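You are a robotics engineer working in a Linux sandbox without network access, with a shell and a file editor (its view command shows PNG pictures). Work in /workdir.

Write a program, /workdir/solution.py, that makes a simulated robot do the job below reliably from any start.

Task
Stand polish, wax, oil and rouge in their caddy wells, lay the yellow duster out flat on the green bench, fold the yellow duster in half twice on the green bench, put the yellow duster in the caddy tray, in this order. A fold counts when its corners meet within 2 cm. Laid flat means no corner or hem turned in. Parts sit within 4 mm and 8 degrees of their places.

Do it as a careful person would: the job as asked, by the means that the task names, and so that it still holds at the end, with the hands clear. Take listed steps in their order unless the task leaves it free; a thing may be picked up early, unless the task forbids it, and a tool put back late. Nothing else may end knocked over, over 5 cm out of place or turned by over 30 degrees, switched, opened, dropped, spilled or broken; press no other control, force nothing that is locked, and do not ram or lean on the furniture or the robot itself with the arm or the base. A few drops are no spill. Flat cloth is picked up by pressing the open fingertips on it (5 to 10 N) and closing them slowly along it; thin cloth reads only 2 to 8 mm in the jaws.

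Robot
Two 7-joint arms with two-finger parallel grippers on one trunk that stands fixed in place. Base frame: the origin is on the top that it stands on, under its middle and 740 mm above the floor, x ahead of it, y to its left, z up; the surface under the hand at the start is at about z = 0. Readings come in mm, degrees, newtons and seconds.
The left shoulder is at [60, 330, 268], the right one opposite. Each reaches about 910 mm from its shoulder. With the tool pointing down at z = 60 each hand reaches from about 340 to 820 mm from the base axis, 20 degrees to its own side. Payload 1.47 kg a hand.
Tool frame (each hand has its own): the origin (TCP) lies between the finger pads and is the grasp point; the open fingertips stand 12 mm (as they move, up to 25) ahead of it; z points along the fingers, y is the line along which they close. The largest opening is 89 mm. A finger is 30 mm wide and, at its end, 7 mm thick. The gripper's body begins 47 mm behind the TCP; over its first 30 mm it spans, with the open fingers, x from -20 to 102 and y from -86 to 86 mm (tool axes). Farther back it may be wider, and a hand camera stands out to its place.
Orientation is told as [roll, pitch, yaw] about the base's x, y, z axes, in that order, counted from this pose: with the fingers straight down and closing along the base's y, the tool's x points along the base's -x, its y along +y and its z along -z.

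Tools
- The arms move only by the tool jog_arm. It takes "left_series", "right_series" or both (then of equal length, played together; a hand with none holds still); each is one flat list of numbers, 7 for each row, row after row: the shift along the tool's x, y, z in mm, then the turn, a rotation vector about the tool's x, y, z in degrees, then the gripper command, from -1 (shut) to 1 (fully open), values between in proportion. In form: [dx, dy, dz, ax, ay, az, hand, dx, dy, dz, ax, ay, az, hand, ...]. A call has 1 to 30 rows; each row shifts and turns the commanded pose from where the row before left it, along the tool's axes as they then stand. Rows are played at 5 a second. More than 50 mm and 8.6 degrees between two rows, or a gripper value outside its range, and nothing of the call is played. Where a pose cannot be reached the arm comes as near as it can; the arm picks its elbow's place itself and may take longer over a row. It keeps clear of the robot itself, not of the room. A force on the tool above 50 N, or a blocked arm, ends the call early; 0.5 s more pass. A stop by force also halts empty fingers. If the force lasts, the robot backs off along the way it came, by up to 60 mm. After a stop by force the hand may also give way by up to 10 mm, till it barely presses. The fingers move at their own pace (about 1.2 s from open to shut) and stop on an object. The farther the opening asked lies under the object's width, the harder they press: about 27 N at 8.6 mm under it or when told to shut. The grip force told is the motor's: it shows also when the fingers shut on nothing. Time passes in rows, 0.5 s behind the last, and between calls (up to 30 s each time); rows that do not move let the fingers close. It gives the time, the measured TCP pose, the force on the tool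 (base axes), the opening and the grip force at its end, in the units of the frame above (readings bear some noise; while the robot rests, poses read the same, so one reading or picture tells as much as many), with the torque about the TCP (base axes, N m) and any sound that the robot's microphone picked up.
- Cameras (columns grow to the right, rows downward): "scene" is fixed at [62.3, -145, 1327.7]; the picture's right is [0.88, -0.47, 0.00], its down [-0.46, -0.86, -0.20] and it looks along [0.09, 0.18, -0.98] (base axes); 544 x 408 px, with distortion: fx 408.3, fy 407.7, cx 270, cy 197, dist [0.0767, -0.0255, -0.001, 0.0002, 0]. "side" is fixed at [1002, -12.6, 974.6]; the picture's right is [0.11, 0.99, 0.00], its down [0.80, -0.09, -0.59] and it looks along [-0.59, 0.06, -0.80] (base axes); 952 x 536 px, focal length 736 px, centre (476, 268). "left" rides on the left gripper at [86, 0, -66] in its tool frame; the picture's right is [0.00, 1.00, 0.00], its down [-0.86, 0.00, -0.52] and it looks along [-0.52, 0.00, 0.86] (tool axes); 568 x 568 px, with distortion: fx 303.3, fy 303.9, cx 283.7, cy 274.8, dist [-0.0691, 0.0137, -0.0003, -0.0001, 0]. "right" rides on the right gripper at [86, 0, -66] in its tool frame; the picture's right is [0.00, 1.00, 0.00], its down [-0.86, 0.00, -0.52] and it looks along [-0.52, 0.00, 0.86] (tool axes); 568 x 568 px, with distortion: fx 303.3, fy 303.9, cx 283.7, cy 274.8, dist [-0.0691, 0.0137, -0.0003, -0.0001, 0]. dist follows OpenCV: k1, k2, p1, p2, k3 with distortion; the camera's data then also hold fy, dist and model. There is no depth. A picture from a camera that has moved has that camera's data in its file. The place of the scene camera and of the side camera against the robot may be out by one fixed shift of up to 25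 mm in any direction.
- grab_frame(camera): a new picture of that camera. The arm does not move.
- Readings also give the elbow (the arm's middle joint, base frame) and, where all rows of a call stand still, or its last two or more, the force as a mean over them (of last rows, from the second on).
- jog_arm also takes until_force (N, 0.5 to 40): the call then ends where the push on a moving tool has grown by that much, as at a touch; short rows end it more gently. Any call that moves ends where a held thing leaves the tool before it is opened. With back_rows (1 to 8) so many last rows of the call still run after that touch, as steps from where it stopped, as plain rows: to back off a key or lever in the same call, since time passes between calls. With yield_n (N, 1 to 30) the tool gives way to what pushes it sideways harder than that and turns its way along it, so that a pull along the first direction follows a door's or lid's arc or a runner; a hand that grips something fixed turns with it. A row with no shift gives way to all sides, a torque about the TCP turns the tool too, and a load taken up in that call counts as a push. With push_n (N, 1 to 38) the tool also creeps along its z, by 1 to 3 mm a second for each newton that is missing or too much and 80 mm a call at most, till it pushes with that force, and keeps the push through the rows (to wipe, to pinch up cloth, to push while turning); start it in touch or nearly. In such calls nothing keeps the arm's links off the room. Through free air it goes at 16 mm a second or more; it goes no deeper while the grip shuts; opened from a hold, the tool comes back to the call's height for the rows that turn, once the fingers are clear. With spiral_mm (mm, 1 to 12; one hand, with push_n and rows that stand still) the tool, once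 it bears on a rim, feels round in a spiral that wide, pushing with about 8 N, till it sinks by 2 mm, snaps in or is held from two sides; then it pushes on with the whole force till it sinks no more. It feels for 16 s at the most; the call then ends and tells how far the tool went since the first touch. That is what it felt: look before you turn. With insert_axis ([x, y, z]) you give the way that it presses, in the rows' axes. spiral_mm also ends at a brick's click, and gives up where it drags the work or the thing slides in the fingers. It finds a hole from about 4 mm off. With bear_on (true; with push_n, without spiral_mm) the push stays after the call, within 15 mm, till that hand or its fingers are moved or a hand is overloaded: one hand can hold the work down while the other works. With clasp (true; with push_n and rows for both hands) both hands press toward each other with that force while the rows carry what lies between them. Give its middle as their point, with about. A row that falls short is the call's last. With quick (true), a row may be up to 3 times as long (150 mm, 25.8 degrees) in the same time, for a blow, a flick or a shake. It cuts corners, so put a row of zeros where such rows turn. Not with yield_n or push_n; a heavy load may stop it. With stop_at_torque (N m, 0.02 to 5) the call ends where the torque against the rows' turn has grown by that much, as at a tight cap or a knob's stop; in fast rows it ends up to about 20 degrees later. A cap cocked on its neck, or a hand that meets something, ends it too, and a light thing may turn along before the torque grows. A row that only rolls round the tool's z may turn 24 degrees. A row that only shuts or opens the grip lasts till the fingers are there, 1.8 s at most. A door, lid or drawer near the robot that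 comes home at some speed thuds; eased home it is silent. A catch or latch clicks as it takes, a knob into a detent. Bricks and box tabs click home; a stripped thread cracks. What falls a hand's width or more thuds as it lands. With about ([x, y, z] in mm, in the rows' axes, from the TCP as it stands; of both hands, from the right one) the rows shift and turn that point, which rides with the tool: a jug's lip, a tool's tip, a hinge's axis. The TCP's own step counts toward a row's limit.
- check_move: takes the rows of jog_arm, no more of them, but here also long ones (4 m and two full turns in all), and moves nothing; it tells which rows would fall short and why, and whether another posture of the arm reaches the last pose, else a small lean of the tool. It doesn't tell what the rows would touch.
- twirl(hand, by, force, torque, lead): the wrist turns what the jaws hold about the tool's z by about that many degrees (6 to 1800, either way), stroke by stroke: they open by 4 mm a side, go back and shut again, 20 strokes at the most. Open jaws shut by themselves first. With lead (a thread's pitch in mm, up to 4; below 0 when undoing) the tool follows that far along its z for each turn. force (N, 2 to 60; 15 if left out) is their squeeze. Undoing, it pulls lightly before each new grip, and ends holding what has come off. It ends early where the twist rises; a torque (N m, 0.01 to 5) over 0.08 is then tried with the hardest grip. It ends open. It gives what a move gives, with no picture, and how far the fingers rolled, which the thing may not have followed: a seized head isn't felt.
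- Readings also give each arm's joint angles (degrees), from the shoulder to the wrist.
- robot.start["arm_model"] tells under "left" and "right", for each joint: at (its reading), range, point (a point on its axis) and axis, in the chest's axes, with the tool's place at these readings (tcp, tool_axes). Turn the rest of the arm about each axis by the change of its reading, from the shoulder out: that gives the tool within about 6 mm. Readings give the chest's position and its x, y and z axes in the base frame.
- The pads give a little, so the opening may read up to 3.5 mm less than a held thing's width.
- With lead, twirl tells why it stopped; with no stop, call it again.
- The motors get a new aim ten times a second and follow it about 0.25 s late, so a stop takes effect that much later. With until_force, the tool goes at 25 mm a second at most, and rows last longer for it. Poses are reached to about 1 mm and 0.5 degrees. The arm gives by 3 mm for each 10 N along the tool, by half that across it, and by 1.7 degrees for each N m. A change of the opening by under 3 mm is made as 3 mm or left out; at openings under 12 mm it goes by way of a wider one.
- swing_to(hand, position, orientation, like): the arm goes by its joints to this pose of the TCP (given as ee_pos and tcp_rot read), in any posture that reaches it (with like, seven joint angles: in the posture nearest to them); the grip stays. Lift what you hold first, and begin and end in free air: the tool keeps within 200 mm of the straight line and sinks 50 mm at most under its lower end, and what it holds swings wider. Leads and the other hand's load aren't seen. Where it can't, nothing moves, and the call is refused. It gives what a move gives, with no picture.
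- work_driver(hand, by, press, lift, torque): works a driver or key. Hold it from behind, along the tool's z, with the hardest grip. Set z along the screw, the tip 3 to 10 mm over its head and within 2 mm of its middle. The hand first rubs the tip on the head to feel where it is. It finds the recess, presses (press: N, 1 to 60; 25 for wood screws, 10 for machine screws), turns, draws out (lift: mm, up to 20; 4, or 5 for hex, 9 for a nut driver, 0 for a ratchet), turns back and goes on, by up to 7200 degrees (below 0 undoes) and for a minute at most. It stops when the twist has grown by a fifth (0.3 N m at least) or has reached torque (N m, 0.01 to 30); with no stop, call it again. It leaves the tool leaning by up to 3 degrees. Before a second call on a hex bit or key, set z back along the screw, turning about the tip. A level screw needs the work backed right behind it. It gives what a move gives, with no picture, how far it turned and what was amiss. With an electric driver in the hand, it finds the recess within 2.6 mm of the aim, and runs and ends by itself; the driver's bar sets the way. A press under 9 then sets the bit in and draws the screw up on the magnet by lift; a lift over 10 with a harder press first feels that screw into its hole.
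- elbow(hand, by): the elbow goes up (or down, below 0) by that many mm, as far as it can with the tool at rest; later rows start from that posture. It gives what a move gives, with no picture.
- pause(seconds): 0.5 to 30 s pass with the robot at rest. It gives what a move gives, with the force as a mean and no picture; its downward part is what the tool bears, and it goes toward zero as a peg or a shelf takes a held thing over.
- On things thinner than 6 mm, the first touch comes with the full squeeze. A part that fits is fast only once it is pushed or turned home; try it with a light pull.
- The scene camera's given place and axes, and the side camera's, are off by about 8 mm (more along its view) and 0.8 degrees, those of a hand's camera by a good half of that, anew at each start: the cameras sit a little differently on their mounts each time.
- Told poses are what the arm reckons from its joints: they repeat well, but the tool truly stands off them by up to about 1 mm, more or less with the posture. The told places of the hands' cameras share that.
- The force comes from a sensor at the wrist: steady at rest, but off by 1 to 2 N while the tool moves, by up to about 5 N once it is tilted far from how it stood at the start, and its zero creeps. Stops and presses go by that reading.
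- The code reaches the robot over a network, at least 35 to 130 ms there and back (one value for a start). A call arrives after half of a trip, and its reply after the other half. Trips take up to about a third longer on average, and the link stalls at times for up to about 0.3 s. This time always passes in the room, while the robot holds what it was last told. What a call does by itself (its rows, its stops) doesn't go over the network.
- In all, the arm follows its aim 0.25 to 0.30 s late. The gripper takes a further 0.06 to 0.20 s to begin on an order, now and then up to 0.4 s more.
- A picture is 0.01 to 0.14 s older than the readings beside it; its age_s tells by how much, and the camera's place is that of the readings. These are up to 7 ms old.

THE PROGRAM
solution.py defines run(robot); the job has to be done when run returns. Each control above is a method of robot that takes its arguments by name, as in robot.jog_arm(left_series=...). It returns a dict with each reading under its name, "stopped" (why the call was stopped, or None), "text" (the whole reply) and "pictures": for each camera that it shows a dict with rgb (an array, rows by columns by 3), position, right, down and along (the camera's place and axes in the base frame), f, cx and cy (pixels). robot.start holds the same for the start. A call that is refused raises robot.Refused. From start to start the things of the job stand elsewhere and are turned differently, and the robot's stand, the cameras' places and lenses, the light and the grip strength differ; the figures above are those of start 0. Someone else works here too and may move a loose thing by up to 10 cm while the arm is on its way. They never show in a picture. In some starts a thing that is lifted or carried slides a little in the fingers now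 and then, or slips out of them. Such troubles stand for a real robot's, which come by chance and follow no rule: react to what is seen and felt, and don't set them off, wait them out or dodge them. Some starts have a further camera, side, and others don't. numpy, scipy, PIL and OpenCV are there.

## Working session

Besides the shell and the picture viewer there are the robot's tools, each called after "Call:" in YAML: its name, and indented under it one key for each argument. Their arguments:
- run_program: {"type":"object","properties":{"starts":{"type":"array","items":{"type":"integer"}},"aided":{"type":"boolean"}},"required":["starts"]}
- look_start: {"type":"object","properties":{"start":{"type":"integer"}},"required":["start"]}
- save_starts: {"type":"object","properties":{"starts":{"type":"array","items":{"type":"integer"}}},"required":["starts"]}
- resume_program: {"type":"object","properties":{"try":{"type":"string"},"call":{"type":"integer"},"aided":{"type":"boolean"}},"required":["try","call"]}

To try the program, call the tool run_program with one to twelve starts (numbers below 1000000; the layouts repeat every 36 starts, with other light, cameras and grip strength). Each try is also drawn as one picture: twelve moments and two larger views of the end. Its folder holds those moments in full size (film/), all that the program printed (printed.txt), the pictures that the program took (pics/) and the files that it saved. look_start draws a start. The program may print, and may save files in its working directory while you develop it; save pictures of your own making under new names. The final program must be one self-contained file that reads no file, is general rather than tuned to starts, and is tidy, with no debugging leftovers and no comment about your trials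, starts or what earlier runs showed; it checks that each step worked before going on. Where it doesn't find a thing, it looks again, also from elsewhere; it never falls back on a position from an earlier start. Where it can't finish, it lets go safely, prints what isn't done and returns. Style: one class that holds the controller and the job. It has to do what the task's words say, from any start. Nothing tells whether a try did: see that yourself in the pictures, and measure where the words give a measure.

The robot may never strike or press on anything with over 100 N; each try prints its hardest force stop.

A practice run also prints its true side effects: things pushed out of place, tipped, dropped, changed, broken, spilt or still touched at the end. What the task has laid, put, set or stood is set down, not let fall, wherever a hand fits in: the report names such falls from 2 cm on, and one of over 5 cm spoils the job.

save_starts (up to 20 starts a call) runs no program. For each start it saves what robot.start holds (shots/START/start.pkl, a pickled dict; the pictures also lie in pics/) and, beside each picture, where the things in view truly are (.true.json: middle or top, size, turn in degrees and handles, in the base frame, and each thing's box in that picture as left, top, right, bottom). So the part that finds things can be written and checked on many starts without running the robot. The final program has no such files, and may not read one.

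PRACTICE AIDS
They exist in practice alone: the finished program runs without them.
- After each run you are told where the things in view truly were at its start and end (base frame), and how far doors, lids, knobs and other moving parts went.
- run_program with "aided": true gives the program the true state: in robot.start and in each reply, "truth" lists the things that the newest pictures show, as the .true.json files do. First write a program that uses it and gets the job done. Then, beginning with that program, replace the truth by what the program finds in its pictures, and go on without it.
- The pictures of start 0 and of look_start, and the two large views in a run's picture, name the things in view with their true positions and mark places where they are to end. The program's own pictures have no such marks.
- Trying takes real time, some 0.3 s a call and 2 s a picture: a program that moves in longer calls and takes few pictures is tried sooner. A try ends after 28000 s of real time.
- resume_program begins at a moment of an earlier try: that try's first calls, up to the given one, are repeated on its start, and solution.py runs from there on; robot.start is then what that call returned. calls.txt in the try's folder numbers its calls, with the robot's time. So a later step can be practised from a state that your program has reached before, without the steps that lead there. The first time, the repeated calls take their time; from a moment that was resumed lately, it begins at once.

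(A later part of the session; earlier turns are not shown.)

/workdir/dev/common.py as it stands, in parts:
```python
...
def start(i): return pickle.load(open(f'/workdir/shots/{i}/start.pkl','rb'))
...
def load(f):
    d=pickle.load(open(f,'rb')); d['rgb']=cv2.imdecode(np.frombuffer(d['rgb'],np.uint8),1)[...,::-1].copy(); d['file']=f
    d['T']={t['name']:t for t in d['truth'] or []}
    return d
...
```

```bash
cd /workdir; cat src/x3.py; echo -------; cat src/x2.py
```

```text
class X(Dev):
    def corners(self):
        t = self.tr("duster"); return np.array(t["own_corners"])[:, :2]
    def look(self, tag):
        self.mark(tag); view, ring = self.look_at_duster(); t = self.tr("duster"); c = np.array(t["own_corners"])
        self.note("TRUE", tag, c.astype(int), t["top_z"], 100 * t["lies_open"], "sides", np.linalg.norm(c - np.roll(c, 1, 0), axis=1))
        return view, ring
    def nip(self, grips, bite=30, clear=10, draw=1.0, tilt=0.0, push=8):
        """grips: hand -> (edge point, inward normal, yaw)"""
        w = bite + clear
        at = {h: e + n * (bite - w / 2) for h, (e, n, yaw) in grips.items()}
        ax = {h: tool(yaw, n * tilt) for h, (e, n, yaw) in grips.items()}
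        off = {h: -FINGERTIP * ax[h][:2, 2] for h in grips}
        self.move({h: [(self.off_wall(h, [*at[h], 130], ax[h]), ax[h], w), ([*at[h] + off[h], 60],), ([*at[h] + off[h], 42],)] for h in grips})
        self.move({h: [([*at[h] + off[h], FINGERTIP + 4],)] for h in grips}, step=4, until_force=6)
        self.move({h: [(None, None, None, 3)] for h in grips}, push_n=push)
        self.snap("left", "down")
        shut = {h: [(None, None, w * 5 / 6, 1), (self.pos(h) + np.r_[n * draw * w / 2 * 5 / 6, 0], None, 0, 5), (self.pos(h) + np.r_[n * draw * w / 2, 0], None, None, 1), (None, None, None, 2)] for h, (e, n, yaw) in grips.items()}
        if self.move(shut, push_n=push):
            self.note("stopped closing")
            self.move({hand: [(None, None, 0, 5)] for hand in grips}, push_n=push)
        self.note("pinched", [(hand, self.pos(hand), self.force(hand), self.opening(hand)) for hand in grips])
        self.snap("left", "shut")
        self.move({hand: [(self.pos(hand) + 30 * UP,)] for hand in grips})
        self.note("lifted", [(hand, self.opening(hand)) for hand in grips])
        self.check_hold(grips)
    def squeeze(self, grips, w, push=8, cam="left", shift=None, rows=5):
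        """grips: hand -> (place, axes)"""
        off = {h: np.r_[p, 0] - FINGERTIP * ax[:, 2] for h, (p, ax) in grips.items()}
        self.move({h: [(self.off_wall(h, off[h] + 105 * UP, ax), ax, w), (off[h] + 40 * UP,), (off[h] + 22 * UP,)] for h, (p, ax) in grips.items()})
        self.move({h: [(off[h] + 4 * UP,)] for h in grips}, step=4, until_force=6)
        self.move({h: [(None, None, None, 3)] for h in grips}, push_n=push)
        shut = {h: [(self.pos(h) + np.r_[(shift or {}).get(h, (0, 0)), 0], None, 0, rows), (None, None, None, 3)] for h in grips}
        if self.move(shut, push_n=push):
            self.note("stopped closing")
            self.move({hand: [(None, None, 0, 5)] for hand in grips}, push_n=push)
        self.note("pinched", [(hand, self.pos(hand), self.force(hand), self.opening(hand)) for hand in grips])
        self.snap(cam, "shut")
        self.move({hand: [(self.pos(hand) + 45 * UP,)] for hand in grips}, until_force=30)
        self.note("lifted", [(hand, self.opening(hand)) for hand in grips]); self.snap(cam, "lifted")
    def trail2(self, start, way, angle, gap, twist, length, leans, run=80, slide=60, low=33):
        z = length + FINGERTIP
        st = [(0, z + 14), (0, z + 14), (run, z + 14 - run / 2.2), (length + slide - 30, low + 17), (length + slide, low)]
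        self.carry([(start + way * a + UP * h, angle, gap, leans, None, 4 if k == 1 else None) for k, (a, h) in enumerate(st)], twist, step=18)
        self.check_hold(HANDS); self.snap("left", "laid")
        end = start + way * st[-1][0]
        self.carry([(end + UP * (low + 5) + way * 10, angle, gap, leans, 40, 4), (end + UP * (low + 5) + way * 10, angle, gap, leans, None, 2), (end + UP * 75 + way * 10, angle, gap, leans), (end + UP * 130 + way * 10, angle, gap, leans)], twist)
    def fold1(self, bias=0):
        c = self.corners(); c = c[np.argsort(np.arctan2(*(c - c.mean(0)).T[::-1]))]
        ends = self.midline(c, toward(0)); line = unit(ends[0] - ends[1]); tw = {"left": 180, "right": 180}
        self.squeeze({h: (e - SIDE_OF[h] * 12 * line + across(line) * bias, tool(heading(line) + 180)) for h, e in zip(HANDS, ends)}, 50)
        m, a, gap = self.bar(); x, y = self.spot; le = ((8, -20), (-12, -20))
        self.carry([([x, m[1], 200], 0, gap, le), ([x, y - 85, 200], 0, gap, le)], tw)
        self.snap("side", "hung")
        self.trail2(np.array([x, y - 85, 0]), np.array([0, 1.0, 0]), 0, gap, tw, 140, le)
    def fold2(self, w, push):
        c = self.quadrangle(self.ring)[0]; self.note("quad", c)
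        ends = self.midline(c, toward(90)); line = unit(ends[0] - ends[1]); tw = {"left": 180, "right": 0}
        self.squeeze({h: (e - SIDE_OF[h] * 13 * line, tool(heading(line) + tw[h])) for h, e in zip(HANDS, ends)}, w, push, "right")
        m, a, gap = self.bar(); le = ((-20, 0), (-20, 0))
        self.carry([([m[0], m[1], 200], 90, gap), ([290, m[1], 200], 90, gap, le)], tw)
        self.snap("side", "hung")
        self.trail2(np.array([290, m[1], 0]), np.array([1.0, 0, 0]), 90, gap, tw, 165 - w / 2, le, low=35)
    def stow2(self, bite, clear, push, tilt, draw):
        c = self.quadrangle(self.ring)[0]; self.note("quad", c); tw = {"left": 180, "right": 0}
        far = np.argmax((c + np.roll(c, -1, 0))[:, 0]); ends = c[(far + 1) % 4], c[far]; line = unit(ends[0] - ends[1]); n = across(line); w = bite + clear
        self.squeeze({h: (e - SIDE_OF[h] * 14 * line + n * (bite - w / 2), tool(heading(line) + tw[h], n * tilt)) for h, e in zip(HANDS, ends)}, w, push, "right", {h: n * w / 2 * draw for h in HANDS}, 8)
        m, a, gap = self.bar(); le = ((-15, 0), (0, 22))
        self.carry([([m[0] - 90, m[1], 140], a, gap), ([390, m[1], 290], 90, gap)], tw); self.snap("side", "hung")
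        self.carry([([390, 351, 290], 90, gap, le), ([338, 351, 230], 90, gap, le)], tw)
        self.trail2(np.array([338, 351, 14]), np.array([1.0, 0, 0]), 90, gap, tw, 165 - bite, le, run=44, slide=15, low=39)
    def regrip(self, bite, clear, push, tilt, draw, side=14):
        c = self.quadrangle(self.ring)[0]; tw = {"left": 180, "right": 0}
        far = np.argmax((c + np.roll(c, -1, 0))[:, 0]); ends = c[(far + 1) % 4], c[far]; line = unit(ends[0] - ends[1]); n = across(line); w = bite + clear
        self.squeeze({h: (e - SIDE_OF[h] * side * line + n * (bite - w / 2), tool(heading(line) + tw[h], n * tilt)) for h, e in zip(HANDS, ends)}, w, push, "right", {h: n * w / 2 * draw for h in HANDS}, 8)
        if self.opening("right") > 9.5:
            self.move({"right": [(None, None, 18, 1), (None, None, 0, 1), (None, None, None, 3)]}, until_force=30); self.note("again", self.opening("right")); self.snap("right", "again")
        m, a, gap = self.bar(); le = ((-20, 0), (-20, 0))
        self.carry([([m[0] - 70, m[1], 150], 90, gap), ([300, -25, 200], 90, gap, le)], tw); self.snap("side", "hung")
        self.trail2(np.array([300, -25, 0]), np.array([1.0, 0, 0]), 90, gap, tw, 168 - bite, le, run=44, slide=15, low=39)
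def run(robot):
    j = X(robot); j.caddy = np.array([400, 351, 0.0]); j.mount = np.array([-0.36, -0.681, 6.943, -0.372, 0.29, -0.084]); j.spot = np.array([414.0, -65])
    try:
        _, j.ring = j.look("look")
        for a in ((46, 10, 22, 5, 1.0), (60, -4, 22, 0, 0.0), (46, 10, 22, 5, 0.0), (30, 14, 22, 8, 1.0)):
            j.note(a); j.regrip(*a); _, j.ring = j.look("look")
            c = j.corners()
            if np.linalg.norm(c - c[:, None], axis=2).max() > 45: break
    except Hitch as e: j.note("FAILED", e)
-------
class X(Dev):
    def release_hem(self, x, y, gap, low, twist):
        v = int(self.rng.integers(3)); self.note("variant", v)
        if v == 0: return Dev.release_hem(self, x, y, gap, low, twist)
        if v == 1:
            return self.carry([([x, y, 38], 90, gap + BITE + 10, low, BITE, 3), ([x, y, 38], 90, gap + BITE + 10, low, None, 2), ([max(x, 300), y, 100], 90, gap + BITE + 10, low)], twist)
        self.carry([([x, y, 29], 90, gap, low)], twist)
        self.move({h: [(None, None, None, 2), (self.pos(h) + [0, SIDE_OF[h] * (BITE / 2 + 4), 0], None, BITE, 4), (None, None, None, 2)] for h in HANDS}, push_n=3)
        self.carry([([max(x, 300), y, 100], 90, gap + BITE + 8, low)], twist)
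    def picture(self):
        v = Dev.picture(self); t = self.tr("duster")
        if t: self.note("TRUE", self.tag, np.array(t["own_corners"]).astype(int), t["top_z"], 100 * t["lies_open"])
        return v
    tries = 0
    def lies_flat(self, ring):
        ok = Dev.lies_flat(self, ring); self.tries += 1
        cover = cv2.contourArea(ring.astype(np.float32)) / DUSTER**2
        return ok or (self.tries > 7 and cover > 0.93 and self.quadrangle(ring)[1] < 20)
def run(robot):
    j = X(robot); j.rng = rng = np.random.default_rng(int(robot.start["pictures"]["left"]["rgb"].sum()))
    cad = j.tr("caddy" + "") and np.r_[j.tr("polishing caddy")["centre"][:2], 0.0]
    j.straighten("left")
    views = []; j.mark("survey")
    for eye, target, yaw in (([340, 210, 500], [370, 210, 0], 20), ([400, 110, 400], [390, 260, 0], 100), ([470, 330, 400], [380, 300, 0], 200)):
        j.move({"left": [j.viewpoint(eye, target, yaw)], "right": [j.park("right")]}); views.append(j.picture())
    j.caddy, j.mount, q = j.fit_caddy(views, cad, True)
    j.note("caddy", j.caddy, cad, j.mount, q)
    j.spot = np.array([414.0, cad[1] - 231 - 165 - 20])
    try:
        ring = j.spread(rng)
        x, y = j.spot
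        j.fold(j.quadrangle(ring)[0], 0, {"left": 180, "right": 180}, [x, y - 5])
        j.mark("fold1"); view, ring = j.look_at_duster(); j.note("quad", j.quadrangle(ring))
        c = j.quadrangle(ring)[0]
        j.fold(c, 90, {"left": 180, "right": 0}, [x - 70, c[:, 1].mean()])
        j.mark("fold2"); view, ring = j.look_at_duster(); j.note("quad", j.quadrangle(ring))
        m = float(rng.choice([0, 10])); j.note("margin", m)
        j.stow(j.quadrangle(ring)[0], m)
        j.move({"left": [(*j.viewpoint([480, cad[1], 380], [430, cad[1], 0], 180), OPEN)], "right": [([400, -50, 250], tool(120))]})
        j.mark("stowed"); j.picture()
    except Hitch as e:
        j.note("FAILED", e)
```

```bash
cd /workdir; cat dev/dry.py; echo ------; cat /tmp/dry2.py; echo ------; cat dev/looks.py dev/pk.py dev/load_sol.py dev/closeups.py; python3 -c "
import pickle
s=pickle.load(open('shots/0/start.pkl','rb'))
print([j['range'] for j in s['arm_model']['left']['joints']] if 'joints' in s['arm_model']['left'] else s['arm_model']['left'])"; cat runs/014_start0/log.txt | cut -c1-260; cat runs/015_start0/log.txt | cut -c1-230
```

```text
"""Kinematic dry run: a fake robot that follows rows exactly and serves saved pictures."""
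import sys,os; sys.path[:0]=['/workdir','/workdir/dev']
from common import *
import solution as S
class Dry:
    class Refused(Exception): pass
    def __init__(s,i,pics):
        s.start=start(i); s.start['truth']=list(truth(i).values()); s.now=dict(s.start); s.pics=pics; s.k=0
    def jog_arm(s,until_force=None,**kw):
        for h in S.HANDS:
            if h+'_series' not in kw: continue
            p=np.array(s.now[h+'_ee_pos']);R=Rotation.from_euler('xyz',s.now[h+'_tcp_rot'],degrees=True).as_matrix()@DOWN
            rows=np.reshape(kw[h+'_series'],(-1,7)); assert len(rows)<=30
            if until_force==2.5: rows=rows[:2]
            for r in rows:
                assert np.linalg.norm(r[:3])<=50 and np.linalg.norm(r[3:6])<=8.6,r
                p=p+R@r[:3];R=R@rot(r[3:6])
                az,lean,reach=S.CaddyJob.arm_shape(h,p,R); lean=S.CaddyJob.elbow_lean(S.CaddyJob,h,p,R)
                if lean>123 or reach>640 or reach<138 or abs(S.CaddyJob.roll_at(S.CaddyJob,h,p,R))>168: print('WARN',h,p.round(),round(lean),round(reach),round(S.CaddyJob.roll_at(S.CaddyJob,h,p,R)))
            s.now[h+'_ee_pos']=p.tolist();s.now[h+'_tcp_rot']=Rotation.from_matrix(R@DOWN).as_euler('xyz',degrees=True).tolist();s.now[h+'_opening']=max(3,(rows[-1,6]+1)*44.35)
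        s.now['t']+=0.2*len(rows)+.5; s.now['stopped']=None
        return dict(s.now)
    def swing_to(s,**k): return dict(s.now)
    def grab_frame(s,camera):
        if camera!='left': raise s.Refused()
        d=s.pics[min(s.k,len(s.pics)-1)]; s.k+=1
        return dict(pictures={'left':{k:d[k] for k in 'rgb position right down along f fy cx cy dist'.split()}},truth=d['truth'])
if __name__=='__main__':
    os.makedirs('/tmp/dry',exist_ok=True); os.chdir('/tmp/dry'); os.system('rm -f /tmp/dry/*')
    pics=loads('005_start0/p*_s[123].pkl')+sum([loads(p+'.pkl') for p in sys.argv[1:]],[])
    S.run(Dry(0,pics)); print(open('log.txt').read())
------
import sys; sys.path[:0]=['/workdir','/workdir/dev']
from dry import *
os.makedirs('/tmp/dry',exist_ok=True); os.chdir('/tmp/dry'); os.system('rm -f /tmp/dry/*')
p=loads(sys.argv[1]+'.pkl'); r=Dry(0,p); r.start.update(p[0]['now']); r.now=dict(r.start); S.run(r)
print(open('log.txt').read()[-1500:])
------
import sys,glob
sys.path.insert(0,'/workdir/dev')
from common import *
out,cols,res=sys.argv[1],int(sys.argv[2]),float(sys.argv[3])
ims=[]
for pat in sys.argv[4:]:
  for d in loads(pat+'.pkl'):
    im=np.ascontiguousarray(ortho(d,130,660,-400,160,2,res)[::-1,::-1])
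    t=d['T'].get('yellow duster')
    if t:
        for k,c in enumerate(t['own_corners']):
            p=(int((160-c[1])/res),int((660-c[0])/res)); cv2.circle(im,p,4,(255,0,0),1); cv2.putText(im,str(k),(p[0]+4,p[1]-4),0,0.4,(255,0,0),1)
    f=d['file']
    cv2.putText(im,f.split('/')[3].replace('_start','s')+' '+str(d['n'])+' '+d['tag']+(' %.2f'%t['lies_open'] if t else ''),(3,14),0,0.45,(255,255,255),1); ims.append(im)
sheet(ims,cols,'/workdir/viz/'+out+'.png'); print(len(ims))
import sys
sys.path.insert(0,'/workdir/dev')
from common import *
out,cols,sc=sys.argv[1],int(sys.argv[2]),float(sys.argv[3])
ims=[]
for p in sys.argv[4:]:
    for d in loads(p+'.pkl'):
        im=d['rgb'];f=d['file']
        if im.shape[1]==952: im=im[:,192:760]
        im=np.ascontiguousarray(im)
        cv2.putText(im,f.split('/')[3].replace('_start','s')+' '+os.path.basename(f)[1:-4],(5,25),0,0.8,(255,60,60),2); ims.append(im)
sheet(ims,cols,'/workdir/viz/'+out+'.png',sc); print(len(ims))
import sys; sys.path[:0]=['/workdir/dev']
from common import *
def build(*parts):
    ns={'__name__':'sol'}
    exec(compile(''.join(open('/workdir/src/%s.py'%p).read() for p in parts),'sol','exec'),ns); return ns
class FakeRobot:
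    start=start(0)
    class Refused(Exception): pass
def view(d):
    d['image']=cv2.GaussianBlur(d['rgb'].astype(np.float32),(0,0),0.7); return d
def job(ns):
    j=ns['CaddyJob'](FakeRobot); j.note=lambda *a:None; j.mark=lambda *a:None; return j
import sys; sys.path[:0]=['/workdir/dev']
from common import *
cols=int(sys.argv[1]); ims=[]
for p in sys.argv[2:]:
  for d in loads(p+'.pkl'):
    far=d['position'][2]>500 and d['cam']=='left'
    im=np.ascontiguousarray(ortho(d,190,620,-300,130,2,1)[::-1,::-1]) if far else d['rgb'][:,192:760] if d['cam']=='side' else d['rgb'][150:470,124:444]
    im=cv2.resize(im,(300,300),interpolation=cv2.INTER_AREA); t=d['T'].get('yellow duster')
    if far and t:
        for k,c in enumerate(t['own_corners']): cv2.circle(im,(int((130-c[1])*300/430),int((620-c[0])*300/430)),3,(255,0,0),1)
    cv2.putText(im,d['file'].split('/')[3].replace('_start','s')+' %d %s'%(d['n'],d['tag']),(3,12),0,0.45,(255,80,80),1); ims.append(im)
sheet(ims,cols,'/workdir/viz/a.png'); print(len(ims))
{'at': [81.87, -47.53, -44.64, 123.78, -31.38, 93.44, -133.9], 'range': [[-175.0, 175.0], [-116.0, 118.0], [-175.0, 175.0], [-3.0, 181.0], [-175.0, 175.0], [-95.0, 178.0], [-175.0, 175.0]], 'point': [[60.0, 330.0, 0.0], [60.0, 330.0, 0.0], [29.4, 544.0, 197.9], [69.5, 524.2, 225.4], [332.9, 308.9, 312.4], [332.9, 308.9, 312.4], [385.8, 254.2, 215.5]], 'axis': [[0.0, 0.0, -1.0], [0.9899, 0.1415, 0.0], [0.1044, -0.7302, -0.6752], [0.6373, 0.5703, -0.5183], [-0.6926, 0.7187, -0.0609], [0.72, 0.694, 0.0017], [-0.0019, -0.0006, 1.0]], 'slides': [False, False, False, False, False, False, False], 'tcp': [386.1, 254.3, 65.7], 'tool_axes': [[-1.0, -0.0008, -0.0019], [-0.0008, 1.0, 0.0006], [0.0019, 0.0006, -1.0]]}
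[2 157s 3r] TRUE fold1 [[243, -107, 3], [578, -110, 4], [580, -107, 3], [243, -108, 1]] 8.0 49.0 sides [2.2, 335.0, 3.7, 337.0]
[2 157s 3r] quad [[238.9, -109.0], [579.5, -108.2], [577.0, 59.2], [239.0, 57.4]]
[6 173s 81r] pinched [['left', [412.3, 40.7, 26.6], [-1.9, 0.3, 21.1], 6.5], ['right', [415.7, -92.6, 27.2], [2.1, 0.8, 19.6], 3.6]]
[7 173s 84r] snap shut [[272, -106, 3], [559, -107, 4], [565, -105, 4], [270, -107, 1]] 21.0 0.4
[8 175s 105r] lifted [['left', 4.1], ['right', 3.6]]
[9 175s 106r] snap lifted [[272, -96, 3], [548, -107, 4], [553, -104, 4], [270, -97, 1]] 54.0 0.4
[11 178s 132r] snap hung [[267, -99, 34], [295, -106, 29], [288, -106, 22], [266, -99, 27]] 193.0 0.1
[13 183s 172r] snap laid [[329, -95, 7], [341, -106, 1], [325, -104, 1], [323, -96, 5]] 30.0 0.2
[16 189s 185r] TRUE fold2 [[330, -99, 7], [341, -108, 1], [326, -106, 1], [325, -99, 5]] 16.0 26.0 sides [5.4, 15.4, 15.1, 8.1]
[16 189s 185r] quad [[323.5, -108.3], [495.6, -113.9], [500.0, 57.0], [329.7, 68.7]]
[20 199s 220r] pinched [['left', [470.6, 42.3, 27.1], [3.1, -0.2, 12.5], 5.6], ['right', [466.8, -96.8, 28.6], [2.9, 0.5, 11.7], 13.3]]
[21 199s 222r] snap shut [[331, -96, 7], [341, -105, 1], [326, -102, 1], [325, -95, 5]] 22.0 0.2
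[22 202s 239r] lifted [['left', 3.2], ['right', 12.4]]
[23 202s 241r] snap lifted [[330, -100, 5], [336, -106, 1], [322, -103, 1], [320, -96, 6]] 59.0 0.2
[25 205s 261r] snap hung [[379, -98, 131], [384, -94, 116], [401, -27, 71], [393, -10, 72]] 282.0 0.1
[28 214s 308r] snap laid [[359, 285, 16], [365, 286, 15], [345, 352, 15], [323, 367, 20]] 73.0 0.2
[31 221s 322r] snap end [[358, 285, 16], [365, 286, 15], [345, 352, 15], [323, 367, 20]] 67.0 0.3
[2 190s 2r] TRUE look [[330, -99, 7], [341, -108, 1], [326, -106, 1], [325, -99, 5]] 16.0 26.0 sides [5.4, 15.4, 15.1, 8.1]
[2 190s 2r] [46, 10, 22, 5, 1.0]
[6 200s 39r] pinched [['left', [465.0, 39.4, 27.2], [4.9, -1.2, 22.9], 11.2], ['right', [461.0, -95.5, 28.7], [5.2, 1.7, 20.6], 13.6]]
[7 200s 41r] snap shut [[331, -97, 6], [339, -106, 1], [325, -103, 1], [323, -95, 6]] 28.0 0.2
[8 202s 57r] lifted [['left', 8.3], ['right', 12.1]]
[9 202s 59r] snap lifted [[323, -88, 6], [326, -96, 1], [312, -92, 2], [310, -84, 6]] 59.0 0.2
[10 204s 67r] again 2.7
[11 204s 69r] snap again [[325, -88, 6], [327, -96, 1], [314, -92, 2], [312, -84, 6]] 56.0 0.2
[13 208s 93r] snap hung [[275, -66, 33], [293, -76, 22], [287, -72, 12], [276, -62, 15]] 198.0 0.1
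[15 212s 120r] snap laid [[305, -91, 3], [319, -89, 1], [298, -90, 1], [285, -78, 4]] 40.0 0.2
[18 219s 139r] TRUE look [[305, -91, 3], [319, -88, 1], [297, -90, 1], [285, -78, 4]] 27.0 25.0 sides [23.9, 14.5, 22.1, 17.2]
[18 219s 139r] [60, -4, 22, 0, 0.0]
[22 232s 193r] pinched [['left', [427.3, 41.5, 28.2], [-2.3, 0.1, 22.9], 11.2], ['right', [443.3, -91.6, 28.3], [6.6, 1.0, 25.5], 8.0]]
[23 232s 195r] snap shut [[347, -95, 4], [357, -97, 1], [336, -101, 1], [325, -90, 5]] 36.0 0.2
[24 234s 210r] lifted [['left', 9.2], ['right', 6.5]]
[25 234s 211r] snap lifted [[342, -89, 4], [347, -93, 1], [327, -94, 1], [320, -84, 5]] 65.0 0.2
[27 237s 230r] snap hung [[275, -83, 79], [285, -83, 61], [275, -86, 56], [267, -77, 57]] 208.0 0.1
[29 241s 254r] snap laid [[316, -83, 5], [309, -85, 1], [299, -87, 3], [295, -75, 8]] 46.0 0.2
[32 247s 272r] TRUE look [[315, -83, 5], [308, -85, 1], [298, -87, 3], [294, -75, 7]] 33.0 23.0 sides [22.6, 8.3, 10.4, 13.3]
[32 247s 272r] [46, 10, 22, 5, 0.0]
[36 259s 316r] pinched [['left', [427.2, 40.6, 27.3], [-4.3, -0.7, 24.3], 9.2], ['right', [446.6, -91.1, 27.7], [-5.4, 1.2, 22.3], 8.0]]
[37 259s 317r] snap shut [[349, -89, 6], [331, -87, 1], [324, -92, 5], [321, -80, 10]] 38.0 0.2
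[38 261s 334r] lifted [['left', 7.7], ['right', 6.5]]
[39 261s 336r] snap lifted [[355, -91, 3], [331, -83, 1], [325, -87, 3], [323, -76, 7]] 65.0 0.2
[41 264s 354r] snap hung [[278, -74, 83], [285, -61, 49], [277, -65, 51], [271, -58, 55]] 205.0 0.1
[43 268s 383r] snap laid [[333, -80, 3], [308, -62, 1], [304, -67, 4], [304, -54, 9]] 44.0 0.2
[48 277s 403r] TRUE look [[332, -81, 2], [308, -63, 1], [303, -68, 2], [302, -55, 7]] 32.0 23.0 sides [40.0, 30.0, 7.1, 14.0]
[48 277s 403r] [30, 14, 22, 8, 1.0]
[52 287s 441r] pinched [['left', [437.2, 45.4, 28.1], [4.7, -0.2, 22.7], 12.8], ['right', [441.3, -85.8, 27.7], [4.4, -0.9, 21.8], 13.6]]
[53 287s 443r] snap shut [[332, -81, 2], [308, -63, 1], [303, -66, 2], [303, -53, 8]] 32.0 0.2
[54 290s 460r] lifted [['left', 8.0], ['right', 12.8]]
[55 290s 461r] snap lifted [[327, -75, 3], [301, -60, 1], [298, -62, 3], [299, -49, 8]] 61.0 0.2
[56 292s 472r] again 12.1
[57 292s 474r] snap again [[327, -75, 3], [301, -60, 1], [298, -62, 3], [299, -49, 8]] 61.0 0.2
[59 295s 491r] snap hung [[254, -65, 76], [272, -41, 32], [256, -39, 39], [245, -36, 47]] 202.0 0.1
[61 299s 523r] snap laid [[333, -66, 1], [305, -45, 1], [302, -45, 3], [304, -40, 7]] 40.0 0.2
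[64 305s 539r] TRUE look [[332, -67, 1], [305, -45, 1], [302, -45, 3], [303, -40, 7]] 33.0 22.0 sides [40.1, 34.8, 3.6, 6.5]
```

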